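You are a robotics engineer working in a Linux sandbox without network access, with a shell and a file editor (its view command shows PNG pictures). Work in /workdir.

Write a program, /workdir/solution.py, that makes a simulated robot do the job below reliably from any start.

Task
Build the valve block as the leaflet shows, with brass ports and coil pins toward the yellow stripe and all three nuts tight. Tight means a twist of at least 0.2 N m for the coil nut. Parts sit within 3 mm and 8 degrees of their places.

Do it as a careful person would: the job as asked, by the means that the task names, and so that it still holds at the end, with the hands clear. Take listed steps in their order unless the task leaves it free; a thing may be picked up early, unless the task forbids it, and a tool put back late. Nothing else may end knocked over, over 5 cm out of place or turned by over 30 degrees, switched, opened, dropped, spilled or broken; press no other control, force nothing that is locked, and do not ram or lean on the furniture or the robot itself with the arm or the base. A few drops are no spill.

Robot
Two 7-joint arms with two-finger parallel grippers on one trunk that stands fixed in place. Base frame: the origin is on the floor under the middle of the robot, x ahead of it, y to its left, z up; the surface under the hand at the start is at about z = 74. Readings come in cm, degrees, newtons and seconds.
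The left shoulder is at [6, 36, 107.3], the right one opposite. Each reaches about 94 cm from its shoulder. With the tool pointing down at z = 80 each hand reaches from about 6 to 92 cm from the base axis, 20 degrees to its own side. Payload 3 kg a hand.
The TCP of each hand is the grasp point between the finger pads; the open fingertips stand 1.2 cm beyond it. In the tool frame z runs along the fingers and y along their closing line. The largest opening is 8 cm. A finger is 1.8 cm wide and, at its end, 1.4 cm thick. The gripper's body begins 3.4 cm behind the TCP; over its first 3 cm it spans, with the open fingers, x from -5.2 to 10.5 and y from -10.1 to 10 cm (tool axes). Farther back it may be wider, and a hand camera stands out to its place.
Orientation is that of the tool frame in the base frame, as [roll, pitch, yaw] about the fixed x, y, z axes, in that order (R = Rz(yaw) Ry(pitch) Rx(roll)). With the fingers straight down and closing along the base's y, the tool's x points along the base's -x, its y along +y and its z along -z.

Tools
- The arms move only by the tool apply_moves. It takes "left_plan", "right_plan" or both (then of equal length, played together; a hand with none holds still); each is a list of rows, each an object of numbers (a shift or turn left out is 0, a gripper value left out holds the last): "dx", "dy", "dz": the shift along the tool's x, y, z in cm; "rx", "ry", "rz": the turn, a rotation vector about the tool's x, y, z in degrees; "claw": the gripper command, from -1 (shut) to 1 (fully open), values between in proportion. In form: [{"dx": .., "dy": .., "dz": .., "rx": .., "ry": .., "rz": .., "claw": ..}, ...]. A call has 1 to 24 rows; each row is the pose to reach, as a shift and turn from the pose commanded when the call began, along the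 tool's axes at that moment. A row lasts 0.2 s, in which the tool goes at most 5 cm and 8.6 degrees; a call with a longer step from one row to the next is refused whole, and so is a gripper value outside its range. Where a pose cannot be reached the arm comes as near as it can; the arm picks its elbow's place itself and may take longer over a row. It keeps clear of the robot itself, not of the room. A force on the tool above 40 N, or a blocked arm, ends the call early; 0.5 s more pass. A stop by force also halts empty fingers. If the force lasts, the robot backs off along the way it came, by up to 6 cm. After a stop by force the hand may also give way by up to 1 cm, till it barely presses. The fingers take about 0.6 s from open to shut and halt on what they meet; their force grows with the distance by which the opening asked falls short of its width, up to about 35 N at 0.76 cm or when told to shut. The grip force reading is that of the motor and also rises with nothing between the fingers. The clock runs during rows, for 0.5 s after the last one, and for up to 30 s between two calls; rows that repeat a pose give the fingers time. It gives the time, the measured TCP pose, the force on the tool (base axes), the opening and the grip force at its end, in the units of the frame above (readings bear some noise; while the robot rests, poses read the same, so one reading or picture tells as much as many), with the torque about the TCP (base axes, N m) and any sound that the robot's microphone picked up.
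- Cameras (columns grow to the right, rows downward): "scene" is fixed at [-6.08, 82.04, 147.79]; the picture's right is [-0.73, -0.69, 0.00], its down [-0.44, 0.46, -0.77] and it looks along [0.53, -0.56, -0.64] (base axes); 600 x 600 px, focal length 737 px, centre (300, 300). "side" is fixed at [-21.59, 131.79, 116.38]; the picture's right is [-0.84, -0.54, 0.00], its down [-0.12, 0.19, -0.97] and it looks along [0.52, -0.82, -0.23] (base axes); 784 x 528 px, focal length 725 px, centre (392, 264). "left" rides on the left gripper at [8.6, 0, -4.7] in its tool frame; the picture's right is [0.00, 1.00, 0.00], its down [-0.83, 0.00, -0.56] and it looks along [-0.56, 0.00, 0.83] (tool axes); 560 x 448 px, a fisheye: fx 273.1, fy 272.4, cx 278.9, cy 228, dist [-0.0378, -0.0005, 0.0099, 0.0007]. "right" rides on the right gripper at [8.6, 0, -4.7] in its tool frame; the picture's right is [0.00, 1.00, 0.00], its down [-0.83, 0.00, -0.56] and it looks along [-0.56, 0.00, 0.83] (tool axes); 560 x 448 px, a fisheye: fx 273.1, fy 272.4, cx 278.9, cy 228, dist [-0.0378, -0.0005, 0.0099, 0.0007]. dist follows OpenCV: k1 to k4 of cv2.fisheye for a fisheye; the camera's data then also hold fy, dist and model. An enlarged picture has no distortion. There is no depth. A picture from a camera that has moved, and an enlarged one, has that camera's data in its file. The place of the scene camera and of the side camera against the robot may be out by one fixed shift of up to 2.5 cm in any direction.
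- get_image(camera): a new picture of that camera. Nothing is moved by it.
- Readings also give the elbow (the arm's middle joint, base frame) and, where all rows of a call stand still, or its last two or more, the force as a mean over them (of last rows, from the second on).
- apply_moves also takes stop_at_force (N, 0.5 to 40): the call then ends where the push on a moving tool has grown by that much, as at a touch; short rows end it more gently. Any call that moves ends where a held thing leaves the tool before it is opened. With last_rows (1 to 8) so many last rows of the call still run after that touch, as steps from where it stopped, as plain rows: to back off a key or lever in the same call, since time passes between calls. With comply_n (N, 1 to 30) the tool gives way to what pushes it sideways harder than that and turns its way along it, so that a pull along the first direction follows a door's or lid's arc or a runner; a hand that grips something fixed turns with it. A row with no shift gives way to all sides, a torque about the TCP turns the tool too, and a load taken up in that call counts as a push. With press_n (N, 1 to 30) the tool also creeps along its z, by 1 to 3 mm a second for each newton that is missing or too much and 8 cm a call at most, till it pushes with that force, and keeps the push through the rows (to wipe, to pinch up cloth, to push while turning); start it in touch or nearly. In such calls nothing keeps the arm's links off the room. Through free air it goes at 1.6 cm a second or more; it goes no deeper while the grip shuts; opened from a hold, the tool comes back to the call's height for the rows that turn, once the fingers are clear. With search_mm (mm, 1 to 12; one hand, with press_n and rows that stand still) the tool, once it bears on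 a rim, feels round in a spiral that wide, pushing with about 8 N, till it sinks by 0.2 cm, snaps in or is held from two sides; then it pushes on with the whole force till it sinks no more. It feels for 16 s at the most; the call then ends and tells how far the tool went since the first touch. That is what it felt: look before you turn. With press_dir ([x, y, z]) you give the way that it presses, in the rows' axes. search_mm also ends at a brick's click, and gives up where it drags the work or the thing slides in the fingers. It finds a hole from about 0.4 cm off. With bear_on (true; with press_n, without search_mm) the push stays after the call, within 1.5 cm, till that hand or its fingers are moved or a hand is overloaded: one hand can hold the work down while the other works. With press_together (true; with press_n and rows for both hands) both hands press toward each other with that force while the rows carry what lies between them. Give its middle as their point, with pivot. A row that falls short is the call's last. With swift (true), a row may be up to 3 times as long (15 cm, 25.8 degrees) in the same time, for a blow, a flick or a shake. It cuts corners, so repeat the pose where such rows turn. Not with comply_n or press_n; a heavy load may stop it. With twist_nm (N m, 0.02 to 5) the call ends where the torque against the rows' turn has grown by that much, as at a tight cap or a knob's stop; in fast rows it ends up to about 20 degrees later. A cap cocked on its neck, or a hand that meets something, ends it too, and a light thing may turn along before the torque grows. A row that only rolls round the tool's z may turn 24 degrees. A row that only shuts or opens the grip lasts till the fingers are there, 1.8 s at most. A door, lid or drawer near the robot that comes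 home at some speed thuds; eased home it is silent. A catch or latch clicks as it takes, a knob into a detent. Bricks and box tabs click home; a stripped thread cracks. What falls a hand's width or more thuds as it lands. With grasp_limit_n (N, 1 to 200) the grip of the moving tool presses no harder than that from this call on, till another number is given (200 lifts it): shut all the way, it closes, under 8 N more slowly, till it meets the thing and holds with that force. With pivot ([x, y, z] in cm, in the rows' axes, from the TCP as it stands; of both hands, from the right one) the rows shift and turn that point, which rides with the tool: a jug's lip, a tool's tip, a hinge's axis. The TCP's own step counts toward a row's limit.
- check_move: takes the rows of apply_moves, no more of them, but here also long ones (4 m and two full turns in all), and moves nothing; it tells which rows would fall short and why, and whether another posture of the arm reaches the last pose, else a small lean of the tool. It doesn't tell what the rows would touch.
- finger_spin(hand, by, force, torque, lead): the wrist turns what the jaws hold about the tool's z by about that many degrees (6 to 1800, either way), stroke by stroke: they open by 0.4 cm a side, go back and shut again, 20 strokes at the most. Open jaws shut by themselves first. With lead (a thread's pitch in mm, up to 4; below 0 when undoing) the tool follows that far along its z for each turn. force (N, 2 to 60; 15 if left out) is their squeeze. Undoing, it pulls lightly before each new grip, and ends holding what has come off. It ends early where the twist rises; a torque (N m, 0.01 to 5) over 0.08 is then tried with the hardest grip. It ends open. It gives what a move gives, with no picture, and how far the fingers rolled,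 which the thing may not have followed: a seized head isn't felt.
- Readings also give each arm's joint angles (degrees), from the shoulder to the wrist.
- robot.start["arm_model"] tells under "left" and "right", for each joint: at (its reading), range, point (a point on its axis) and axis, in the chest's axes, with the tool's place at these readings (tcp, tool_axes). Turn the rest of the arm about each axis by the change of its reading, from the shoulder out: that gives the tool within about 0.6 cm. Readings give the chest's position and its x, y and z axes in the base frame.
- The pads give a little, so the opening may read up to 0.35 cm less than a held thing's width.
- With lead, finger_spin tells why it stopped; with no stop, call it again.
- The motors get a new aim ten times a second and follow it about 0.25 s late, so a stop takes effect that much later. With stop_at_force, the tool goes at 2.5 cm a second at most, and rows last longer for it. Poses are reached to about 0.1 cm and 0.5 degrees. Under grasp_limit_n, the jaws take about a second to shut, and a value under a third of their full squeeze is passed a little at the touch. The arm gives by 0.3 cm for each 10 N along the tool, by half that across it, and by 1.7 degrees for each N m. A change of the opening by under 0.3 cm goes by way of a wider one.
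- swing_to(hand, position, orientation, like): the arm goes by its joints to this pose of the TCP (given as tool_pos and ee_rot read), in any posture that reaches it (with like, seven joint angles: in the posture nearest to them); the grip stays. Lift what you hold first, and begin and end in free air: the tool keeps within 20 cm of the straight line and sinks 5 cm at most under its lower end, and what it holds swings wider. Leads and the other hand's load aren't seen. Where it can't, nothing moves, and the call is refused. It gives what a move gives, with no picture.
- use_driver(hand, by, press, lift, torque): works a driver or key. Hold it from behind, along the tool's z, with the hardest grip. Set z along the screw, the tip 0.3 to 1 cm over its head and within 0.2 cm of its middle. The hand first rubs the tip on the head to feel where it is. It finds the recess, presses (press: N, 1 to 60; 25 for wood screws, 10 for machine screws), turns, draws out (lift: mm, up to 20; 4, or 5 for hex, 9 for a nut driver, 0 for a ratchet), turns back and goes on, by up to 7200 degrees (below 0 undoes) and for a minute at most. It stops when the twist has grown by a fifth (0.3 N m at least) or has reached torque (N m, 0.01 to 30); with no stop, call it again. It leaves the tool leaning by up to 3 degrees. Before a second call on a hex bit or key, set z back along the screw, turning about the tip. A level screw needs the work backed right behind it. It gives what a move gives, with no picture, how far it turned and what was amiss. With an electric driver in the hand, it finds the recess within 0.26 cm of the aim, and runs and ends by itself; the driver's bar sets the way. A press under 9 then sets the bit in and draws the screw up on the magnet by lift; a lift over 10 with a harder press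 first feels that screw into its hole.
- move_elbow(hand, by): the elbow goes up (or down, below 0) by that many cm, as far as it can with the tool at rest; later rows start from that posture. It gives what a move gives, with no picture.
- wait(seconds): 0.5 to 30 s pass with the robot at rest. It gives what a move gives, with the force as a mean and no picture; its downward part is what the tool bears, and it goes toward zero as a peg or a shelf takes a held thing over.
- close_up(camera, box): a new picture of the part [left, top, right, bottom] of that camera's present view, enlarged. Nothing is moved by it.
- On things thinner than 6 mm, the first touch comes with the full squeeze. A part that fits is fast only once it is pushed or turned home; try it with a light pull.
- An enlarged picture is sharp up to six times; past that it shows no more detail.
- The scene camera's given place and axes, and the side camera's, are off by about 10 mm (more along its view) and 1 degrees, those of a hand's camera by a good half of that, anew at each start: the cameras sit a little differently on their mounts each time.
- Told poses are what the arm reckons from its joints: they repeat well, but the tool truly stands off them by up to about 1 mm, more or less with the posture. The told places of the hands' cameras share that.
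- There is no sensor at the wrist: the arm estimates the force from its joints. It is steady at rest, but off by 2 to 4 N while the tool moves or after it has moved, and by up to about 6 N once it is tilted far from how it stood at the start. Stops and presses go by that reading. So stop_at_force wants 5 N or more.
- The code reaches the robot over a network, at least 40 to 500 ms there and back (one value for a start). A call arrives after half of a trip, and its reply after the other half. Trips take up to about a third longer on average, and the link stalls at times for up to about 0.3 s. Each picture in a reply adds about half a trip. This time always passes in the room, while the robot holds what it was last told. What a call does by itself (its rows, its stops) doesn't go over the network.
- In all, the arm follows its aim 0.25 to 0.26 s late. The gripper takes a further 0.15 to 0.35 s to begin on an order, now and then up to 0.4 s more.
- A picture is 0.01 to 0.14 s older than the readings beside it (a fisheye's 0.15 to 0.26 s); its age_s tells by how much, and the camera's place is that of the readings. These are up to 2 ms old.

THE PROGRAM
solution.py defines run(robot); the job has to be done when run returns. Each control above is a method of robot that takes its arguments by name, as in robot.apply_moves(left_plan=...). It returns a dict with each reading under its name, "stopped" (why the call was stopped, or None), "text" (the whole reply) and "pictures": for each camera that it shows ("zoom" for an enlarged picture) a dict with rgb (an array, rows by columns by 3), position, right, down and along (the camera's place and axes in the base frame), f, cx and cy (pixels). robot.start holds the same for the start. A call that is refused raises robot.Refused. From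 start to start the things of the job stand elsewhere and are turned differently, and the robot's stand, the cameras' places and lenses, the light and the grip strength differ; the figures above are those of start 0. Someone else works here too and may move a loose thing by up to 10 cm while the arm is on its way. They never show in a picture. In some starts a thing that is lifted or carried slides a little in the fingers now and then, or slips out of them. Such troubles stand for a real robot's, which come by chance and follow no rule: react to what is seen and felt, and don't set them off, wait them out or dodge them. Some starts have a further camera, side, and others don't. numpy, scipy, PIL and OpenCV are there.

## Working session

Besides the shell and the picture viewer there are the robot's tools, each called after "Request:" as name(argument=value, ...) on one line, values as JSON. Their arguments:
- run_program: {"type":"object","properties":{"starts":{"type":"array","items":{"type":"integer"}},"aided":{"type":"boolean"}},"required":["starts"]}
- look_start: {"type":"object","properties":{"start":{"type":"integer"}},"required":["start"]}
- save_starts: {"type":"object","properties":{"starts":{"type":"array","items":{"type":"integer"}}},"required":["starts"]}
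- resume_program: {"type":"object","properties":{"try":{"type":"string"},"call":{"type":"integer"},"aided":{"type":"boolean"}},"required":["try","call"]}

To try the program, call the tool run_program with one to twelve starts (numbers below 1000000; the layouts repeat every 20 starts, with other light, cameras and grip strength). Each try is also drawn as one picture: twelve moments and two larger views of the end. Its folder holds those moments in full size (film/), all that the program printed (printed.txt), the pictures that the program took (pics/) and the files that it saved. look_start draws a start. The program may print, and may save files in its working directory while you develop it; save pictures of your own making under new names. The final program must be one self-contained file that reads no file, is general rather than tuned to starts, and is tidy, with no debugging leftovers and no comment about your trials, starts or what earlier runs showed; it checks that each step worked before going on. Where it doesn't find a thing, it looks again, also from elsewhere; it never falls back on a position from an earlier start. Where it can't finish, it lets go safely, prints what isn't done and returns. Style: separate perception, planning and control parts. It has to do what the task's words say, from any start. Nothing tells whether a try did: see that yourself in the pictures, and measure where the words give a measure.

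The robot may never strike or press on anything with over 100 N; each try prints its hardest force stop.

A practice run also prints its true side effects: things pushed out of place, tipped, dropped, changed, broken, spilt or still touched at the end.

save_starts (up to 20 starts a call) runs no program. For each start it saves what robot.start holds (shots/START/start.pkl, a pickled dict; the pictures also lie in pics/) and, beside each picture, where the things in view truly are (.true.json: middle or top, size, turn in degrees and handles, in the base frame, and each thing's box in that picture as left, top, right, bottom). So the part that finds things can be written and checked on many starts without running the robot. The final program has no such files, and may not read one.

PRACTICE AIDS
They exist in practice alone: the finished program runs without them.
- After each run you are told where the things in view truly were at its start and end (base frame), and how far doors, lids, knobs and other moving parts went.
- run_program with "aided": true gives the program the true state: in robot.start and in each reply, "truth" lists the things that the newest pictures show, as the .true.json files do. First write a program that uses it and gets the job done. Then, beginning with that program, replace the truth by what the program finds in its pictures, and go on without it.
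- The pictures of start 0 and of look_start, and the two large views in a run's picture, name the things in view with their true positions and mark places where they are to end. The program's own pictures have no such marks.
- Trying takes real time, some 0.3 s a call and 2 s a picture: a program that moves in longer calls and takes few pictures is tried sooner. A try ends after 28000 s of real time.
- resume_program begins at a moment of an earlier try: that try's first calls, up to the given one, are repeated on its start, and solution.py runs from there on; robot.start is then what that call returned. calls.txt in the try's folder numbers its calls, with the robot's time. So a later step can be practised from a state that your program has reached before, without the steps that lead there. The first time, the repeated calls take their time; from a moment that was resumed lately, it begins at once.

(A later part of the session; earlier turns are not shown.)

```bash
cd /workdir; cat src/d_plan.py
```

```text
OPEN, AJAR, SHUT = 4.4, 3.6, 0.0
PARKING = {"left": hand_pose((38, 62, 108), 0, 12), "right": hand_pose((48, -29, 108), 0, 15)}
LOOK_HEIGHT = 6.0
APART = 2.0
TIP_ROOM = 0.28
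LONGEST_STROKE = 80
TIPPING_PITCH = 50
# Where the TCP goes on each part (along it, and above its underside), and how far it may be let fall.
GRIP_POINT = {"plate": (-3.2, 1.15), "body": (-1.0, 2.4), "coil": (0.0, 2.2), "nut": (0.0, 1.5)}
MOST_FALL = {"plate": 0.75, "body": 0.35, "coil": 0.15, "nut": 0.05}

Grasp = namedtuple("Grasp", "cost arm yaw pitch twist offset aside opening")
Transfer = namedtuple("Transfer", "thing grasp relay")
Tightening = namedtuple("Tightening", "turner grip stroke holder path opening")


def grip_pose(thing, grasp):
    """The hand's pose in the frame of a part, once the fingers have shut on it."""
    kind, centre = thing.kind, (thing.kind.low + thing.kind.high) / 2
    along, height = GRIP_POINT[kind.layer]
    if kind is kind.upright:
        grip = hand_pose((0, along + grasp.offset if grasp.yaw % 180 else centre[1], height), grasp.yaw, grasp.pitch)
    else:
        grip = hand_pose(centre, grasp.yaw, grasp.pitch) @ shift(z=-0.4)
    grip = grip @ shift(grasp.aside)
    return raised(grip, max(0.0, TABLE + (0.1 if kind is PLATE else 0.3) - lowest_point(thing.pose @ grip, OPEN)))


def grasp_pose(thing, grasp):
    return rolled(thing.pose @ grip_pose(thing, grasp), grasp.twist)


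def look_pose(thing, grasp):
    """Where the hand stops to look before it takes a part; higher where its pitch brings the camera down."""
    return raised(grasp_pose(thing, grasp), LOOK_HEIGHT + max(0.0, -grasp.pitch / 6))


def as_load(thing, grasp):
    return Thing(thing.kind, inv(grip_pose(thing, grasp)))


def setting_pose(hand, load):
    """The hand's pose at the height at which its load is on the table, or as near to it as the hand allows."""
    underside = min(moved(hand @ load.pose, solid.points)[:, 2].min() for solid in load.kind.model[0])
    return raised(hand, TABLE - min(underside, lowest_point(hand, OPEN) - 0.15))


def rights(kind, grasp):
    """Whether pitching the hand as far as it goes tips a tumbled part onto a steady face nearer to its underside."""
    after = turn("y", 90) @ turn("z", -grasp.yaw) @ kind.tumble
    height = abs(after[2, :3]) @ (kind.upright.high - kind.upright.low)
    nearer, steady = after[2, 2] > kind.tumble[2, 2] + 0.9, after[2, 1] < 0.9 and height < 5
    return TIPPING_PITCH - grasp.pitch > 65 and nearer and steady


class Planner:
    """Chooses hands, grips and places from what is known of the bench."""

    def __init__(self, bench, arms):
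        self.bench, self.arms = bench, arms
        self.setbacks = []
        self.parked_other = {}
        for arm, other in itertools.permutations(arms):
            pose = PARKING[other.side]
            self.parked_other[arm] = arm_boxes(other.chain, other.chain.posture(pose), pose, OPEN)

    def reaches(self, arm, pose):
        """Whether the arm gets to a pose while the other is parked."""
        joints, other = arm.chain.posture(pose), self.parked_other[arm]
        return (joints is not None and hand_clearance(pose, OPEN, other, 7) > 6
                and clearance(arm.chain.forearm(joints), other + self.bench.fixed_boxes()) > Chain.LINK_RADIUS + 2)

    def accessible(self, arm, pose, opening, obstacles, margin=0.4):
        """Whether the hand can come straight down to the pose."""
        heights = (0, 1.5, 3, 4.5, LOOK_HEIGHT, max(LOOK_HEIGHT, TRAVEL_HEIGHT - pose[2, 3]))
        return (all(hand_clearance(raised(pose, height), opening, obstacles) > margin for height in heights)
                and all(self.reaches(arm, raised(pose, height)) for height in (0, heights[-1])))

    def grasps(self, thing, square):
        """The ways to take a part, the best first. A grasp that is not square may turn the part as it shuts."""
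        kind, grasps = thing.kind, []
        yaws = range(0, 360, 30 if square else 10) if kind.is_round else (90, 270) if square else (90, 270, 0, 180)
        twists = (0,) if square or kind.is_round else (0, -15, 15, -30, 30)
        offsets = (0, 1.5, 3, 4.5) if kind is PLATE and not square else (0,)
        asides = (0, -0.5, 0.5) if kind.upright is NUT and not square else (0,)
        pitches = range(-24, 49, 6) if not square else (0,) if kind in (PLATE, NUT) else range(-18, 19, 6)
        for arm, yaw, twist in itertools.product(self.arms, yaws, twists):
            width = (kind.high - kind.low)[0 if yaw % 180 else 1]
            opening = min(8.0, max(OPEN, width + 1.2) + abs(twist) / 25)
            values = arm.chain.describe(thing.pose @ hand_pose((0, 0, 0), yaw - twist))
            cost = (abs(twist) / 10 + 5 * (not 2 < width < 3) + (values[5] / 150) ** 2
                    + abs(values[1] - arm.chain.shoulder[1]) / 40 + (kind is PLATE and yaw == 90)
                    + 2 * self.setbacks.count((kind, arm, yaw)) + 3 * (thing.quality < 0.5))
            for pitch, offset, aside in itertools.product(pitches, offsets if yaw % 180 else (0,), asides):
                extra = abs(pitch) / 8 + offset / 9 + 6 * abs(aside)
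                grasps.append(Grasp(cost + extra, arm, yaw, pitch, twist, offset, aside, opening))
        return sorted(grasps, key=lambda grasp: grasp.cost)

    def can_take(self, thing, grasp, obstacles, margin=0.4):
        deep_enough = lowest_tip(grip_pose(thing, grasp)) < 0.6 * thing.kind.high[2]
        return deep_enough and self.accessible(grasp.arm, grasp_pose(thing, grasp), grasp.opening, obstacles, margin)

    def release_height(self, kind, station, grip, leeway=0.0):
        """How far above its seat the hand has to let a part go, or None where that is too far."""
        centred = grip @ shift(y=inv(grip)[1, 3])
        seated, boxes = self.bench.seat(station, kind) @ centred, self.bench.block_boxes()
        least = max(0.04, TIP_ROOM - lowest_tip(grip))
        return next((height for height in np.arange(least, MOST_FALL[kind.layer] + leeway, 0.05)
                     if hand_clearance(raised(seated, height), AJAR, boxes) > 0.1), None)

    def can_fit(self, arm, kind, station, grip):
        pose = self.bench.seat(station, kind) @ grip
        sweep = (0, 45, 90, 135, 170) if kind is NUT else (0,)
        return (arm.chain.describe(pose)[5] - sweep[-1] > -150
                and all(self.accessible(arm, pose @ turn("z", roll), AJAR, self.bench.fixed_boxes()) for roll in sweep)
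                and self.release_height(kind, station, grip) is not None)

    def useful_grasp(self, thing, station, obstacles):
        """The best grasp that brings an upright part to the station or rights a tumbled one, or None."""
        kind = thing.kind
        if thing.leans:
            return None
        if kind is kind.upright:
            return next((grasp for grasp in self.grasps(thing, square=True) if self.can_take(thing, grasp, obstacles)
                         and self.can_fit(grasp.arm, kind, station, grip_pose(thing, grasp))), None)
        return next((grasp for grasp in sorted(self.grasps(thing, square=False), key=lambda grasp: grasp.pitch)
                     if not grasp.twist and not grasp.aside and rights(kind, grasp)
                     and self.can_take(thing, grasp, obstacles)), None)

    def grasp_on_post(self, thing, station):
        for grasp in self.grasps(thing, square=True):
            if (self.accessible(grasp.arm, grasp_pose(thing, grasp), AJAR, self.bench.obstacles(), 0.0)
                    and self.can_fit(grasp.arm, thing.kind, station, grip_pose(thing, grasp))):
                return grasp
        raise Failure(f"no hand can get at the {thing.kind.name} on its post")

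    def places(self, arm, load, origin, obstacles, tipping=False):
        """Poses in which a hand can set its load down, flat or tipping it, the handiest first."""
        spots = self.bench.bare_spots
        costs = norm(spots - origin[:3, 3], axis=1) + 1.5 * norm(spots - (48, 10 * arm.chain.outward, TABLE), axis=1)
        clear = (spot for spot in spots[costs.argsort()] if clearance(spot[None], obstacles) > 7)
        hand = hand_pose((0, 0, 0), 180, TIPPING_PITCH) if tipping else upright(origin) @ inv(load.pose)
        hand = shift(*-moved(hand, load.middle)) @ hand
        for spot in itertools.islice(clear, 0, 60, 3):
            for yaw in sorted(range(-150, 181, 30), key=abs):
                pose = setting_pose(shift(*spot) @ turn("z", yaw) @ hand, load)
                if self.accessible(arm, pose, 8.0, obstacles, 1.0):
                    yield pose

    def transfers(self, things, station):
        """Parts with grasps that bring them to the station or a step nearer to it, the best first."""
        options = [Transfer(thing, self.useful_grasp(thing, station, self.bench.obstacles(but=thing)), None)
                   for thing in things]
        for thing, grasp, _ in sorted((plan for plan in options if plan.grasp), key=lambda plan: plan.grasp.cost):
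            if thing.kind is thing.kind.upright:
                yield Transfer(thing, grasp, None)
            obstacles = self.bench.obstacles(but=thing)
            for pose in self.places(grasp.arm, as_load(thing, grasp), thing.pose, obstacles, tipping=True):
                yield Transfer(thing, grasp, pose)
        for margin, thing in itertools.product((0.4, 0.1), things):
            obstacles, grasps = self.bench.obstacles(but=thing), self.grasps(thing, square=False)
            possible = (grasp for grasp in grasps if self.can_take(thing, grasp, obstacles, margin))
            for grasp in itertools.islice(possible, 4):
                load = as_load(thing, grasp)
                for pose in self.places(grasp.arm, load, thing.pose, obstacles):
                    lying = [Thing(thing.kind, upright(pose @ load.pose) @ turn("z", yaw)) for yaw in (-8, 8)]
                    if all(self.useful_grasp(option, station, obstacles) for option in lying):
                        yield Transfer(thing, grasp, pose)

    def transfer(self, kind, station):
        things = [thing for thing in self.bench.loose if thing.kind.upright is kind]
        plan = next(self.transfers(things, station), None)
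        if plan is None:
            self.bench.felt.clear()
            raise Failure(f"no hand can get at the {kind.name}" if things else f"no {kind.name} was found")
        return plan

    def viewpoint(self, arm, point, roll, pitch, distance):
        """A pose from which a hand's camera looks at a point, with about that pitch, or None."""
        obstacles = self.bench.obstacles()
        for change in (0, -12, 12, -24):
            pose = arm.chain.compose(np.r_[point, 0, 0, roll]) @ turn("y", pitch + change)
            camera = pose @ arm.camera.mount
            pose = shift(*(point - distance * camera[:3, 2] - camera[:3, 3])) @ pose
            pose = raised(pose, max(0.0, TRAVEL_HEIGHT - 1.5 - lowest_point(pose, OPEN)))
            if hand_clearance(pose, OPEN, obstacles) > 1.8 and self.reaches(arm, pose):
                return pose
        return None

    def nut_grip(self, station):
        return moved(self.bench.seat(station, NUT), (0, *GRIP_POINT["nut"]))

    @staticmethod
    def stroke(arm, pose, joints, obstacles, margin, longest):
        """Where the free part of a stroke round a pose begins, and its length."""
        reach = {}
        for way in (-1, 1):
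            reach[way], posture = 0, joints
            while reach[way] < longest / 2 and joints is not None:
                goal = rolled(pose, way * (reach[way] + 5))
                posture = arm.chain.solve(goal, posture)
                if (arm.chain.slack(posture) < 2 or hand_clearance(goal, AJAR, obstacles, margin) < margin
                        or clearance(arm.chain.forearm(posture), obstacles) < Chain.LINK_RADIUS + margin):
                    break
                reach[way] += 5
        return -reach[-1], reach[-1] + reach[1]

    def turning_poses(self, arm, station, lean):
        """Poses of that lean all round a nut, with None for those that the arm does not get to."""
        point = self.nut_grip(station)
        point[2] += lowest_tip(hand_pose(point, 0)) - lowest_tip(hand_pose(point, 0, lean))
        poses = [arm.chain.compose(np.r_[point, 0, 0, roll]) @ turn("y", lean) for roll in range(150, -151, -10)]
        return [pose if self.accessible(arm, pose, AJAR, self.bench.fixed_boxes(), APART) else None for pose in poses]

    def tightenings(self, station):
        """Ways to tighten a nut while the other hand keeps the manifold from turning along, the best first."""
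        bench, short = self.bench, []
        others = bench.fixed_boxes() + bench.block_boxes()[1:] + bench.rest + [thing.box(0.3) for thing in bench.loose]
        holds = [(path, opening) for path, opening in (*nut_holds(station), *corner_stops(station))
                 if all(hand_clearance(bench.manifold @ step, opening, others, 0.3) >= 0.3 for step in path[::-1])]
        for lean in (0, -15, 25):
            poses = {arm: self.turning_poses(arm, station, lean) for arm in self.arms}
            for (path, opening), (turner, holder) in itertools.product(holds, itertools.permutations(self.arms)):
                plan = self.tightening(turner, poses[turner], holder, path, opening)
                if plan and plan.stroke >= 55:
                    yield plan
                elif plan:
                    short.append(plan)
        yield from sorted(short, key=lambda plan: -plan.stroke)

    def tightening(self, turner, poses, holder, path, opening):
        """The plan for these roles and this path of the holding hand, or None where the arms have no room for it."""
        manifold, fixed = self.bench.manifold, self.bench.fixed_boxes()
        above, hold = manifold @ path[0], manifold @ path[-1]
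        joints = holder.chain.solve(hold, holder.chain.posture(above)) if self.reaches(holder, above) else None
        if holder.chain.slack(joints) < 3 or clearance(holder.chain.forearm(joints), fixed) < Chain.LINK_RADIUS + 1:
            return None
        room = arm_boxes(holder.chain, joints, hold, opening) + fixed
        pose = roomiest(poses, room)
        if pose is None or not self.accessible(turner, pose, AJAR, room, APART - 0.5):
            return None
        first, stroke = self.stroke(turner, pose, turner.chain.posture(pose), room, APART, LONGEST_STROKE)
        grip = inv(manifold) @ rolled(pose, first + stroke / 2)
        return Tightening(turner, grip, stroke, holder, path, opening) if stroke >= 20 else None


def roomiest(poses, obstacles):
    """Of poses 10 degrees apart round a nut, the middle of the longest run that keeps off the obstacles, or None."""
    def is_free(pose):
        return pose is not None and hand_clearance(pose, AJAR, obstacles, APART) >= APART

    run = max((list(run) for free, run in itertools.groupby(poses, is_free) if free), key=len, default=None)
    return run and rolled(run[0], 5 * (len(run) - 1))


def nut_holds(station):
    """Paths in the manifold's frame, with their openings, that lead round the nut at the other end."""
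    if STATIONS[station]:
        for pitch, yaw in itertools.product((45, 30, -30, 60), range(0, 360, 15)):
            hold = hand_pose((-STATIONS[station], POST_Y, 0), yaw, pitch) @ shift(z=-0.5)
            hold = raised(hold, SEAT["nut"] + 0.35 - lowest_tip(hold))
            yield [raised(hold, height) for height in (6, 4, 2, 0)], OPEN + 0.4


def corner_stops(station):
    """Paths in the manifold's frame that set shut fingertips in the way of a corner that would swing round."""
    for lean, end in itertools.product((25, 15, 35, 45, 55), (1, -1)):
        if end * STATIONS[station] <= 0:
            for pose in fingertip_poses(lean):
                stop = shift(7.7, -3.3) @ pose
                path = [shift(1, -1, height) @ stop for height in (12, 9, 6, 4, 2, 0)] + [stop]
                yield [turn("z", 90 - 90 * end) @ step for step in path], SHUT


@functools.cache
def fingertip_poses(lean):
    """Poses of a shut hand of that lean whose fingertips touch a low wall at y = 0, from x = 0 on."""
    poses = []
    for way, yaw in itertools.product(range(-120, 46, 15), range(0, 360, 15)):
        pose = turn("z", way) @ turn("y", lean) @ hand_pose((0, 0, 0), yaw)
        points = moved(pose, hand_points(SHUT))
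        floor = points[norm(points, axis=1) < 3, 2].min() - 1.3
        low = points[points[:, 2] < floor + BLOCK_TOP + 0.1]
        touching = low[low[:, 1] > low[:, 1].max() - 0.1]
        if points[:, 2].min() > floor + 0.8 and norm(touching, axis=1).max() < 3:
            poses.append(shift(-touching[:, 0].min(), -low[:, 1].max(), -floor) @ pose)
    return poses


def arm_boxes(chain, joints, pose, opening):
    """The room that an arm takes up."""
    forearm = chain.forearm(joints)
    links = [Box(shift(*point), np.zeros(3), chain.LINK_RADIUS)
             for point in (*forearm, *np.linspace(chain.shoulder, forearm[0], 5, endpoint=False))]
    return hand_boxes(opening, pose) + links
```

```bash
cd /workdir; cat src/f_job.py; ls -d */ | head; ls tries 2>/dev/null | tail -5
```

```text
class Job:
    """The steps of building the valve block."""

    SURVEY = {"left": ((48, 20, 15), (46, 35, -5), (42, 50, 12)), "right": ((48, -5, 15), (48, -17, -5), (48, -25, 15))}
    CALIBRATION = ((-125, 5, 18), (-65, 30, 21), (0, -5, 21), (60, 5, 17), (125, 20, 19))
    ATTEMPTS = 8
    RUN_DOWN = 0.21
    LASTING_TWIST, SEATED_TWIST, MOST_TWIST = 0.11, 0.27, 0.7

    def __init__(self, robot):
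        self.robot = robot
        self.troubles = (Failure, robot.Refused)
        readings = dict(robot.start)
        self.arms = [Arm(robot, side, readings) for side in ("left", "right")]
        self.bench = Bench(arm.chain.column for arm in self.arms)
        self.planner = Planner(self.bench, self.arms)
        self.surveys = 0
        self.tight = set()

    # ---- Getting about and looking ----

    def other(self, arm):
        return self.arms[1 - self.arms.index(arm)]

    def go(self, arm, goal, opening=None):
        arm.travel(goal, self.bench.obstacles() + self.other(arm).boxes(), None if arm.load else opening)

    def park(self, arm):
        if not near(arm.pose, PARKING[arm.side], 1, 3):
            self.go(arm, PARKING[arm.side])

    def work_at(self, arm, goal, opening=None):
        self.park(self.other(arm))
        self.go(arm, goal, opening)

    def look(self, arm):
        return arm.camera.wide().without(arm.load_boxes() + self.other(arm).boxes())

    def survey(self):
        """Views of the whole table, each time from somewhat different places."""
        ahead, aside, yaw = ((0, 0, 0), (7, -4, 15), (-5, 4, -15))[self.surveys % 3]
        self.surveys += 1
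        views = {}
        for arm in sorted(self.arms, key=lambda arm: gap(arm.pose, PARKING[arm.side])[0], reverse=True):
            views[arm] = []
            for x, y, pitch in self.SURVEY[arm.side]:
                self.work_at(arm, hand_pose((x + ahead, y + aside, 108), yaw, pitch), SHUT)
                views[arm].append(self.look(arm))
        return views

    def calibrate(self, arm):
        """Finds how the arm's camera sits on its mount, from views all round the manifold."""
        bench, sightings = self.bench, []
        for roll, pitch, distance in self.CALIBRATION:
            middle = moved(bench.manifold, (0, 0, BLOCK_TOP))
            pose = self.planner.viewpoint(arm, middle, roll, pitch, distance)
            if pose is not None:
                self.work_at(arm, pose, OPEN)
                view = arm.camera.zoom(middle, 11)
                fit = sight_bare_manifold(view, bench.manifold)
                if fit.agreement > 0.55:
                    sightings.append((view, fit.pose))
        if len(sightings) < 3:
            raise Failure("the manifold was not seen well enough")
        error, fit = calibrate(sightings, MANIFOLD.model, upright(sightings[0][1]))
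        if fit.agreement < 0.5:
            raise Failure("the views of the manifold do not agree")
        arm.camera.error, bench.manifold = arm.camera.error @ error, fit.pose
        return error

    def get_ready(self):
        """Finds everything, and returns the bodies in the order that the leaflet shows."""
        views = self.survey()
        self.bench.find_fixtures(sum(views.values(), []))
        self.bench.find_walls(sum(views.values(), []))
        for arm in self.arms:
            arm.chain.walls = self.bench.walls
        errors = {arm: self.calibrate(arm) for arm in self.arms[::-1]}
        views = [view.corrected(errors[arm]) for arm in self.arms for view in views[arm]]
        self.bench.leaflet = find_leaflet(views)
        self.bench.find_parts(views)
        return read_leaflet(views, self.bench.leaflet)

    def take_stock(self):
        views = sum(self.survey().values(), [])
        self.bench.find_fixtures(views)
        self.bench.find_parts(views, [arm.load.kind for arm in self.arms if arm.load])

    def see_station(self, arm, station):
        point = moved(self.bench.manifold, (0.65 * STATIONS[station], 0, 4))
        return arm.camera.zoom(point, 8).without(arm.load_boxes() + self.other(arm).boxes())

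    def check_station(self, arm, kind, station):
        """Looks from where the hand is; tells where such a part sits on that post, if one does."""
        view = self.see_station(arm, station)
        self.bench.sight_manifold(view.without([Thing(kind, self.bench.seat(station, kind)).box(0.3)]))
        return self.bench.sight_on_post(view, kind, station)

    def visit_station(self, kind, station):
        """Goes to look at a station; tells where such a part sits on its post, if one does."""
        above = self.bench.post(station, POST_TOP + 4)
        for yaw, arm in itertools.product((90, 270), self.arms):
            if self.planner.accessible(arm, above @ hand_pose((0, 0, 0), yaw), OPEN, self.bench.obstacles(), 1.0):
                self.work_at(arm, above @ hand_pose((0, 0, 0), yaw), OPEN)
                return self.check_station(arm, kind, station)
        raise Failure("no hand can get over the manifold")

    # ---- Moving parts ----

    def take(self, thing, grasp):
        """Comes down on a part from just above it and grips it."""
        arm = grasp.arm
        pose = grasp_pose(thing, grasp)
        arm.slide(raised(pose, 2.7), 1.0)
        if arm.lower(pose, gain=1.0) > 0.3:
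            self.bench.felt += hand_boxes(arm.width, raised(arm.pose, -2.0))[0:6:3]
            raise Failure(f"the fingers met something beside the {thing.kind.name}")
        arm.grip(SHUT)
        if arm.width < EMPTY:
            raise Failure(f"the fingers missed the {thing.kind.name}")
        held, planned = inv(arm.pose) @ thing.pose, inv(grip_pose(thing, grasp))
        if not grasp.twist:
            planned[[0, 2], 3] = held[[0, 2], 3]
        arm.load = Thing(thing.kind, planned)

    def see_load(self, arm):
        """The pose in the hand at which the held part shows."""
        view = arm.camera.zoom(moved(arm.pose, arm.load.middle), 4.0)
        return sight_in_hand(view, arm.load.kind, arm.pose, arm.load.pose)

    def let_go(self, arm, opening):
        arm.grip(opening)
        arm.load = None
        arm.rise(TRAVEL_HEIGHT - 1)

    def set_down(self, arm, pose):
        load, goal = arm.load, setting_pose(pose, arm.load)
        self.work_at(arm, raised(goal, 6))
        arm.lower(goal, 0.3)
        self.let_go(arm, min(8.0, arm.width + 1.6))
        self.bench.loose.append(Thing(load.kind, upright(goal @ load.pose, load.kind.middle)))

    def fetch(self, kind, station):
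        """Picks up a part in a grip that suits the station, first moving or righting it if need be; returns the arm."""
        for _ in range(12):
            thing, grasp, relay = self.planner.transfer(kind, station)
            arm, expected = grasp.arm, copy.copy(thing)
            self.planner.setbacks.append((thing.kind, arm, grasp.yaw))
            self.work_at(arm, look_pose(thing, grasp), grasp.opening)
            self.bench.sight_part(arm.camera.zoom(thing.middle, 6.5), thing)
            if thing.lies_like(expected) and self.planner.can_take(thing, grasp, self.bench.obstacles(but=thing), 0.0):
                self.take(thing, grasp)
                self.bench.loose.remove(thing)
                if relay is None:
                    return arm
                arm.rise(TRAVEL_HEIGHT)
                self.set_down(arm, relay)
            self.planner.setbacks.pop()
        raise Failure(f"no good grip on a {kind.name} was found")

    def carry_to_post(self, kind, station):
        """Brings a part to just over the tip of its post, and returns the arm that holds it."""
        arm, over = self.fetch(kind, station), POST_TOP - SEAT[kind.layer]
        first_seen = self.see_load(arm)
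        if not near(first_seen, arm.load.pose, 0.6, 5):
            raise Failure(f"the {kind.name} does not lie in the hand as it should")
        arm.rise(TRAVEL_HEIGHT)
        self.go(arm, raised(self.seated(arm, station), over + 2.0))
        self.bench.sight_manifold(self.see_station(arm, station))
        arm.load.pose = slid_in_hand(arm.load.pose, first_seen, self.see_load(arm), arm.camera.mount[:3, 3])
        self.release_pose(arm, station)
        arm.line_up(self.seated(arm, station), over + 1.1, over + 0.4)
        return arm

    def take_on_post(self, kind, station, place):
        """Grips a part that hangs on its post and turns it straight; returns the arm that holds it."""
        thing = Thing(kind, self.bench.seat(station, kind) @ (shift(z=place[2, 3]) if kind is NUT else place))
        grasp = self.planner.grasp_on_post(thing, station)
        arm = grasp.arm
        self.work_at(arm, look_pose(thing, grasp), AJAR)
        self.take(thing, grasp)
        arm.slide(level(self.seated(arm, station), arm.pose[2, 3]), 0.3)
        return arm

    def seated(self, arm, station):
        """The hand's pose with the part that it holds on its seat."""
        return self.bench.seat(station, arm.load.kind) @ inv(arm.load.pose)

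    def release_pose(self, arm, station):
        height = self.planner.release_height(arm.load.kind, station, inv(arm.load.pose), leeway=0.3)
        if height is None:
            raise Failure(f"the {arm.load.kind.name} has slid too far in the fingers")
        return raised(self.seated(arm, station), height)

    def slide_on(self, arm, station):
        """Slides the held plate, body or coil down its post."""
        kind, bottom = arm.load.kind, self.release_pose(arm, station)
        axis = self.bench.seat(station, kind)
        entered = raised(self.seated(arm, station), POST_SHOULDER + 0.35 - SEAT[kind.layer])
        if entered[2, 3] < arm.pose[2, 3] and arm.lower(entered, 0.2) > 0.3:
            raise Failure(f"the {kind.name} missed the tip of its post")
        for yaw in (0, 2.5, -2.5, 0.5):
            goal = axis @ turn("z", yaw) @ inv(axis) @ bottom
            if yaw:
                arm.slide(level(goal, arm.pose[2, 3] + 0.4), 0.3)
            arm.stir(0.18)
            if arm.lower(goal, 0.3, gain=0.5) < 0.25:
                return self.let_go(arm, AJAR)
        raise Failure(f"the {kind.name} caught on its way down the post")

    # ---- Nuts ----

    def screw_on(self, arm, station):
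        """Starts the held nut on its thread and runs it down to a turn or so short of the coil."""
        seated, axis = self.seated(arm, station), self.bench.seat(station, NUT)
        height, tip = arm.pose[2, 3] - seated[2, 3], POST_TOP - SEAT["nut"]
        if height > tip + 0.2 and not 0 < arm.lower(raised(seated, tip - 0.8), 0.06) < 1.2:
            raise Failure("the nut did not meet the tip of its post")
        start = raised(arm.aim, -0.1)
        arm.move([axis @ shift(z=-THREAD_PITCH * angle / 360) @ turn("z", -angle) @ inv(axis) @ start
                  for angle in np.linspace(8, 168, 21)])
        arm.grip(AJAR)
        arm.load, height = None, min(height, tip) - THREAD_PITCH * 168 / 360
        middle = hand_pose(self.planner.nut_grip(station) + height * UP, heading(-start[:3, 0]) - 84)
        joints = arm.chain.solve(middle, arm.joints)
        first, stroke = self.planner.stroke(arm, middle, joints, self.bench.fixed_boxes(), 0.3, 170)
        if stroke < 30:
            raise Failure("there is no room to turn the nut")
        arm.slide(rolled(middle, first))
        while height > self.RUN_DOWN + 0.01:
            angle = min(stroke, (height - self.RUN_DOWN) / THREAD_PITCH * 360)
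            height -= THREAD_PITCH * angle / 360
            arm.slide(raised(arm.aim, -THREAD_PITCH * angle / 360))
            if arm.roll(angle, opening=SHUT) or arm.width < EMPTY:
                raise Failure("the nut did not run down its thread")
            arm.roll(-angle, opening=AJAR)
        arm.rise(TRAVEL_HEIGHT)

    def twist(self, arm, start, angle, torque):
        """One tightening stroke; tells how far it went, whether it met that torque and what twist lasted."""
        arm.slide(start)
        arm.grip(SHUT)
        if arm.width < EMPTY:
            raise Failure("the nut is not on its post")
        stopped = arm.roll(angle, 4.1, twist_nm=torque)
        angle, held = gap(start, arm.pose)[1], arm.reading("wrist_torque")[2]
        arm.grip(AJAR)
        if stopped and "twist" not in stopped and "torque" not in stopped:
            raise Failure(f"the turning hand stopped: {stopped}")
        return angle, bool(stopped), held - arm.reading("wrist_torque")[2]

    def turn_until_tight(self, arm, middle):
        """Turns a nut until strokes running meet the wanted twist, then draws it up as far as the pads hold.

        The twist reading is noisy, so it takes more such strokes where the nut cannot be expected to be down yet.
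        Weak pads slip on a tight nut before a stroke is stopped; then a twist lasts at the end of stroke after stroke.
        """
        room = self.bench.fixed_boxes() + self.other(arm).boxes()
        first, stroke = self.planner.stroke(arm, middle, arm.joints, room, APART - 0.5, LONGEST_STROKE)
        if stroke < 20:
            raise Failure("the hands have no room beside each other")
        start, turned, stops, lasting = rolled(middle, first), 0.0, 0, [0.0] * 6
        while stops < (2 if THREAD_PITCH * turned / 360 > 0.75 * self.RUN_DOWN else 4):
            angle, stopped, twist = self.twist(arm, start, stroke, self.SEATED_TWIST)
            turned, stops, lasting = turned + angle, stops + 1 if stopped else 0, lasting[1:] + [twist]
            if np.mean(lasting) > self.LASTING_TWIST:
                break
            if turned > 1400:
                raise Failure("the nut does not get tight")
        for _ in range(int(np.ceil(160 / stroke))):
            self.twist(arm, start, stroke, self.MOST_TWIST)

    def turn_nut(self, arm, grip, station):
        """Brings a hand round a nut, tightens it and comes off it again."""
        self.go(arm, raised(self.bench.manifold @ grip, 3.8), AJAR)
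        self.bench.sight_manifold(self.see_station(arm, station))
        entry = raised(self.bench.manifold @ grip, 0.3)
        arm.line_up(entry, 2.0, 0.0)
        try:
            self.turn_until_tight(arm, raised(entry, -0.25))
            self.tight.add(station)
        finally:
            arm.grip(AJAR)
            arm.slide(entry)
            arm.rise(entry[2, 3] + 3.5)
        self.bench.sight_manifold(self.see_station(arm, station))

    def hold_and_turn(self, plan, station):
        holder, path = plan.holder, [self.bench.manifold @ step for step in plan.path]
        way_in = [pose for a, b in zip(path, path[1:]) for pose in holder.chain.line(a, b, 0.7)]
        self.work_at(holder, path[0], plan.opening)
        holder.change_posture(holder.chain.posture(path[0]))
        try:
            holder.move(way_in, stop_at_force=TOUCH + 3)
            holder.grip(SHUT)
            self.turn_nut(plan.turner, plan.grip, station)
        finally:
            with contextlib.suppress(Failure):
                self.park(plan.turner)
            holder.grip(plan.opening)
            nearest = min(range(len(way_in)), key=lambda index: gap(way_in[index], holder.aim)[0])
            holder.follow(way_in[nearest::-1], stop_at_force=2 * TOUCH)

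    def tighten(self, station):
        for attempt in range(self.ATTEMPTS):
            try:
                if attempt:
                    self.recover()
                    self.visit_station(NUT, station)
                if station not in self.tight:
                    plans = list(itertools.islice(self.planner.tightenings(station), 1 + 3 * attempt))
                    if not plans:
                        raise Failure("the hands have no room beside each other")
                    self.hold_and_turn(plans[3 * attempt % len(plans)], station)
                return
            except self.troubles as trouble:
                print(f"Tightening nut {station + 1}: {trouble}.")

    # ---- The whole job ----

    def draw_back(self):
        """Frees the fingers and lifts both hands; one that the other holds up goes after it."""
        for arm in self.arms:
            if arm.load and arm.width < EMPTY:
                arm.load = None
            if not arm.load and arm.pose[2, 3] < TRAVEL_HEIGHT - 2:
                arm.grip(min(8.0, max(AJAR, arm.width)))
            with contextlib.suppress(Failure):
                arm.rise(TRAVEL_HEIGHT)
        for arm in self.arms:
            arm.rise(TRAVEL_HEIGHT - 1)
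            arm.lift_elbow()

    def recover(self):
        """Draws the hands back, looks at the whole table again and sets down what is still held."""
        self.draw_back()
        self.take_stock()
        for arm in self.arms:
            if arm.load:
                place = next(self.planner.places(arm, arm.load, arm.pose @ arm.load.pose, self.bench.obstacles()), None)
                if place is None:
                    raise Failure(f"there is no room to set the {arm.load.kind.name} down")
                self.set_down(arm, place)

    def put_on(self, kind, station, place):
        """Seats a part from the table, or the one that hangs at that place on the post, and looks that it sits."""
        arm = self.carry_to_post(kind, station) if place is None else self.take_on_post(kind, station, place)
        if kind is NUT:
            self.screw_on(arm, station)
        else:
            self.slide_on(arm, station)
        if not is_seated(kind, self.check_station(arm, kind, station)):
            raise Failure(f"the {kind.name} is not on its seat")

    def fit(self, kind, station):
        for attempt in range(self.ATTEMPTS):
            try:
                place = None
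                if attempt:
                    self.recover()
                    place = self.visit_station(kind, station)
                if not is_seated(kind, place):
                    self.put_on(kind, station, place)
                self.bench.stacks[station].append(kind)
                self.planner.setbacks.clear()
                self.bench.felt.clear()
                return
            except self.troubles as trouble:
                print(f"Station {station + 1}: {trouble}.")
        raise Failure(f"the {kind.name} could not be fitted on station {station + 1}")

    def build(self):
        for attempt in range(3):
            try:
                bodies = self.get_ready()
                break
            except self.troubles as trouble:
                print(f"Looking again: {trouble}.")
        else:
            raise Failure("the things of the job were not found")
        for layer in ([PLATE] * 3, bodies, [COIL] * 3, [NUT] * 3):
            for station, kind in enumerate(layer):
                self.fit(kind, station)
        for station in range(len(STATIONS)):
            self.tighten(station)

    def finish(self):
        """Lets go, moves the hands clear and tells what is not done."""
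        try:
            if any(arm.load or arm.pose[2, 3] < TRAVEL_HEIGHT - 2 for arm in self.arms):
                self.recover()
            for arm in self.arms:
                self.park(arm)
        except self.troubles as trouble:
            print(f"The hands are not parked: {trouble}.")
        for station, stack in enumerate(self.bench.stacks):
            if len(stack) < len(LAYERS):
                print(f"Not done: station {station + 1} lacks its {', '.join(LAYERS[len(stack):])}.")
            elif station not in self.tight:
                print(f"Not done: the nut of station {station + 1} is not known to be tight.")


def run(robot):
    job = Job(robot)
    try:
        job.build()
    except job.troubles as trouble:
        print(f"Giving up: {trouble}.")
    finally:
        job.finish()
__pycache__/
dev/
pics/
runs/
shots/
src/
start0/
view/
```

```bash
cd /workdir; cat dev/hooks.py; cat dev/lib.py; diff <(cat src/a_geo.py src/b_see.py src/c_kin.py src/d_plan.py src/e_ctl.py src/f_job.py) dev/final_v3.py
```

```text
# ---------------- dev hooks ----------------
import pickle, time, traceback, builtins
np.set_printoptions(precision=2, suppress=True, linewidth=200)
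_LOG = open('log.txt', 'w'); _CL = open('full.txt', 'w'); _S = dict(n=0, clock=0, truth={}, calls=0)
def log(*a): builtins.print(f"[{_S['clock']:.0f}s c{_S['calls']} p{_S['n']}]", *a, file=_LOG, flush=True)
def print(*a): builtins.print(f"[c{_S['calls']}]", *[str(x)[:170] for x in a]); log('PRINT', *a)
def _fmt(x):
    if isinstance(x, np.ndarray) and x.shape == (4, 4): return str(to_vector(x))
    if isinstance(x, Fit): return f'agree {x.agreement:.2f} {_fmt(x.pose)}'
    if isinstance(x, Arm): return x.side
    if isinstance(x, Kind): return x.name + (f'#{x.upright.faces.index(x)}' if x is not x.upright else '')
    if isinstance(x, Sighting): return f'{x.merit:.2f} {x.agreement:.2f} {_fmt(x.kind)} {_fmt(x.pose)}'
    if isinstance(x, Thing): return f'{_fmt(x.kind)}@{_fmt(x.pose)}'
    if isinstance(x, Tightening): return f'{x.turner.side} {_fmt(x.grip)} {x.stroke} {_fmt(x.path[-1])} {x.opening}'
    if isinstance(x, (tuple, list)): return '(' + ', '.join(_fmt(y) for y in x[:14]) + ')'
    if isinstance(x, (float, np.floating)): return f'{x:.2f}'
    if isinstance(x, (View, Job, Bench, Planner)): return ''
    return str(x)[:100]
def _wrap(owner, name, args=True, after=None):
    f = owner[name] if isinstance(owner, dict) else getattr(owner, name)
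    def g(*a, **k):
        try: r = f(*a, **k)
        except Exception as e: log(name, 'RAISED', repr(e)[:200]); raise
        log(name, *(map(_fmt, a) if args else ()), '->', _fmt(r), after(a, r) if after else ''); return r
    owner.__setitem__(name, g) if isinstance(owner, dict) else setattr(owner, name, g)
for _n in ('fit_edges', 'calibrate', 'find_leaflet', 'read_leaflet', 'sight_in_hand'): _wrap(globals(), _n, False)
_wrap(Bench, 'find_parts', False, lambda a, r: _fmt(a[0].loose)); _wrap(Bench, 'find_fixtures', False, lambda a, r: _fmt(a[0].manifold))
def _near(p):
    tr = _S['truth']; tr = tr if isinstance(tr, list) else sum(tr.values(), []); tr = [t for t in tr if 'centre' in t and t['name'] != 'seal rest']
    t = min(tr, key=lambda t: norm(t['centre'] - p), default=None); return t and f"TRUE {t['name']} {t['centre']} yaw {t.get('yaw')} tilt {t.get('tilt')}"
_wrap(Bench, 'sight_part', False, lambda a, r: f'{_fmt(a[2])} mid {a[2].middle} {_near(a[2].middle)}')
for _n in ('sight_lying', 'sight_leaning'): _wrap(globals(), _n, False)
_wrap(Bench, 'sight_on_post'); _wrap(Planner, 'transfer'); _wrap(Arm, 'change_posture', True, lambda a, r: a[0].joints)
for _n in ('lower', 'roll'): _wrap(Arm, _n, True, lambda a, r: f"at {a[0].pose[:3, 3]} {a[0].reading('ee_rot')[2]} F {a[0].reading('ft_force')} T {a[0].reading('wrist_torque')[2]} w {a[0].width} g {a[0].reading('finger_force')}")
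for _n in ('take', 'set_down', 'hold_and_turn', 'fit', 'recover'): _wrap(Job, _n)
_view = HandCamera.view
def _v(self, picture):
    _S['n'] += 1; p = {k: v for k, v in picture.items() if k != 'rgb'}; b = _S['job'].bench
    cv2.imwrite(f"v{_S['n']}.jpg", picture['rgb'][..., ::-1], [cv2.IMWRITE_JPEG_QUALITY, 97, cv2.IMWRITE_JPEG_SAMPLING_FACTOR, cv2.IMWRITE_JPEG_SAMPLING_FACTOR_444])
    pickle.dump(dict(pic=p, tool=self.arm.pose, told=self.told_mount, error=self.error, hue=self.table_hue, width=self.arm.width, side=self.arm.side,
        manifold=b.manifold, leaflet=b.leaflet, stacks=[[k.name for k in s] for s in b.stacks], loose=[(t.kind.name, t.pose) for t in b.loose],
        load=self.arm.load and (self.arm.load.kind.name, self.arm.load.pose), truth=_S['truth'], other=[tuple(x) for x in _S['job'].other(self.arm).boxes()]), open(f"v{_S['n']}.pkl", 'wb'))
    return _view(self, picture)
HandCamera.view = _v
_init = Job.__init__
def _i(self, robot): _S['job'] = self; _init(self, robot)
Job.__init__ = _i
class _Spy:
    def __init__(s, r): s.r = r; s.start = r.start; s.Refused = r.Refused
    def __getattr__(s, n):
        def g(**k):
            _S['calls'] += 1; r = getattr(s.r, n)(**k); _S['clock'] = r.get('clock', _S['clock'])
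            if r.get('truth'): _S['truth'] = r['truth']
            if r.get('stopped'): log('STOPPED', r['stopped'][:130], *([r['left_joint angles'], r['right_joint angles'], r['right_elbow']] if 'asked' not in r['stopped'] else []))
            _CL.write(f"{_S['calls']} {n} {str({a: (len(b), b[-1]) if a.endswith('plan') else b for a, b in k.items()})} " + ' | '.join(l for l in r.get('text', '').split(chr(10)) if not l.startswith(('chest', 'truth')) and len(l) < 400) + chr(10)); _CL.flush()
            for key in r:
                if 'sound' in key or 'heard' in key: log('SOUND', key, r[key])
            return r
        return g
_run = run
def run(robot):
    t = time.time()
    try: _run(_Spy(robot))
    except Exception: builtins.print(traceback.format_exc()[-900:]); log(traceback.format_exc())
    j = _S['job']; builtins.print('END', [len(s) for s in j.bench.stacks], j.tight, f"{time.time() - t:.0f}s real")
from data import *
import time
for f in ('a_geo','b_see','c_kin'): exec(open(f'/workdir/src/{f}.py').read())
def true_pose(t):
    off={'seal plate':(0,1,0),'valve body':(0,1.4,0),'solenoid coil':(0,.6,0),'valve manifold':(-.6,0,0)}.get(t['name'],(0,0,0))
    return shift(*t['centre'][:2],t['foot_top_z'][0])@turn('z',t['yaw'])@shift(*off)
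def campose(p):
    T=shift(*p['position']); T[:3,:3]=Rotation.from_matrix(np.c_[p['right'],p['down'],p['along']]).as_matrix(); return T
def draw(rgb,view,model,pose,txt='',gain=1.3):
    im=np.clip(rgb*gain,0,255).astype('u1').copy(); im[view.hidden>0]//=2
    e=Edges(view,model,pose,.1); er=abs(e.errors(pose))
    for p,w,x in zip(view.project(moved(pose,e.points)),e.weights,er):
        cv2.circle(im,tuple(np.round(p*4).astype(int).tolist()),4,(0,0,255) if w==0 else (0,255,0) if x<.025 else (255,255,0) if x<.05 else (255,0,0),-1,cv2.LINE_AA,2)
    im=np.ascontiguousarray(im[::-1,::-1]); cv2.putText(im,txt,(4,550),0,.7,(255,255,255),2); return im
exec(open('/workdir/src/d_plan.py').read())
K={k.name:k for k in (PLATE,*BODIES,COIL,NUT)}
np.set_printoptions(precision=2,suppress=True,linewidth=200)
def load_view(run,n):
    import glob
    f=glob.glob(f'/workdir/runs/{run}*/v{n}.pkl')[0]; d=pickle.load(open(f,'rb')); p=dict(d['pic'],rgb=cv2.imread(f[:-3]+'jpg')[...,::-1])
    v=View(p,d['tool']@d['told'],d['hue']).corrected(d['error']).without(hand_boxes(d['width']+.35,d['tool'])[:7])
    b=Bench(); b.leaflet=d['leaflet']; b.manifold=d['manifold']; b.stacks=[[K[n] for n in s_] for s_ in d['stacks']]; b.loose=[Thing(K[n],p_) for n,p_ in d['loose']]
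    d['rgb']=p['rgb']; d['other']=[Box(*x) for x in d['other']]
    d['held']=[Thing(K[d['load'][0]],d['tool']@d['load'][1]).box(.3)] if d['load'] else []
    return v,b,d
def truths(d,name=None):
    tr=d['truth']; tr=tr if isinstance(tr,list) else sum(tr.values(),[])
    return [t for t in tr if name in (None,t['name'])]
def sheet(ims,cols,s=1.0,out='/tmp/m.png'):
    h=max(i.shape[0] for i in ims); w=max(i.shape[1] for i in ims); ims=[np.pad(i,((0,h-i.shape[0]),(0,w-i.shape[1]),(0,0))) for i in ims]; ims+=[0*ims[0]]*(-len(ims)%cols)
    cv2.imwrite(out,cv2.resize(np.vstack([np.hstack(ims[i:i+cols]) for i in range(0,len(ims),cols)])[...,::-1],None,fx=s,fy=s,interpolation=cv2.INTER_AREA))
def run_views(run):
    """Views of a run without hooks: name -> (view, rgb)."""
    import json
    d=glob.glob(f'/workdir/runs/{run}*/pics')[0]; out={}; F={s:sorted(glob.glob(f'{d}/*_{s}.json'),key=lambda f:int(f.split('/')[-1].split('_')[0]))[1] for s in ('left','right')}; P={s:dict(json.load(open(f)),rgb=cv2.imread(f[:-4]+'png')[...,::-1]) for s,f in F.items()}; hue={s:table_tone(View(p,camera_pose(p),0.)) for s,p in P.items()}
    for f in sorted(glob.glob(d+'/*.json')):
        name=f.split('/')[-1][:-5]; s=name.split('_')[1]
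        if s in hue:
            p=json.load(open(f)); p['rgb']=cv2.imread(f[:-4]+'png')[...,::-1]; out[name]=(View(p,camera_pose(p),hue[s]),p['rgb'])
    return out
770,771c770
<     def leaflet_boxes(self, hem=0.0):
<         """The leaflet, with a margin all round but for a hem of that width along its lower edge."""
---
>     def leaflet_boxes(self):
774,775c773
<         sheet = self.leaflet @ turn("x", -LEAFLET_LEAN)
<         boxes = [box((-21, 0, hem), (21, 1, 29.7), sheet)]
---
>         boxes = [box((-21, 0, 0), (21, 1, 29.7), self.leaflet @ turn("x", -LEAFLET_LEAN))]
778c776
<         return [item._replace(radius=1.0) for item in boxes] + ([box((-21, 0, 0), (21, 1, hem), sheet)] if hem else [])
---
>         return [item._replace(radius=1.0) for item in boxes]
791,792c789,790
<     def fixed_boxes(self, hem=0.0):
<         return self.leaflet_boxes(hem) + self.walls + self.columns
---
>     def fixed_boxes(self):
>         return self.leaflet_boxes() + self.walls + self.columns
795d792
<         """All that the hand keeps off, but a part to be taken; for that one it may go up to the leaflet's edge."""
797c794
<         return self.fixed_boxes(3.0 if but else 0.0) + self.block_boxes() + self.rest + self.felt + loose
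---
>         return self.fixed_boxes() + self.block_boxes() + self.rest + self.felt + loose
1208c1205
< Grasp = namedtuple("Grasp", "cost arm yaw pitch twist offset aside opening")
---
> Grasp = namedtuple("Grasp", "cost arm yaw pitch twist offset opening")
1221d1217
<     grip = grip @ shift(grasp.aside)
1281d1276
<         asides = (0, -0.5, 0.5) if kind.upright is NUT and not square else (0,)
1290,1292c1285,1286
<             for pitch, offset, aside in itertools.product(pitches, offsets if yaw % 180 else (0,), asides):
<                 extra = abs(pitch) / 8 + offset / 9 + 6 * abs(aside)
<                 grasps.append(Grasp(cost + extra, arm, yaw, pitch, twist, offset, aside, opening))
---
>             grasps += [Grasp(cost + abs(pitch) / 8 + offset / 9, arm, yaw, pitch, twist, offset, opening)
>                        for pitch in pitches for offset in offsets if yaw % 180 or not offset]
1323,1324c1317
<                      if not grasp.twist and not grasp.aside and rights(kind, grasp)
<                      and self.can_take(thing, grasp, obstacles)), None)
---
>                      if not grasp.twist and rights(kind, grasp) and self.can_take(thing, grasp, obstacles)), None)
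```

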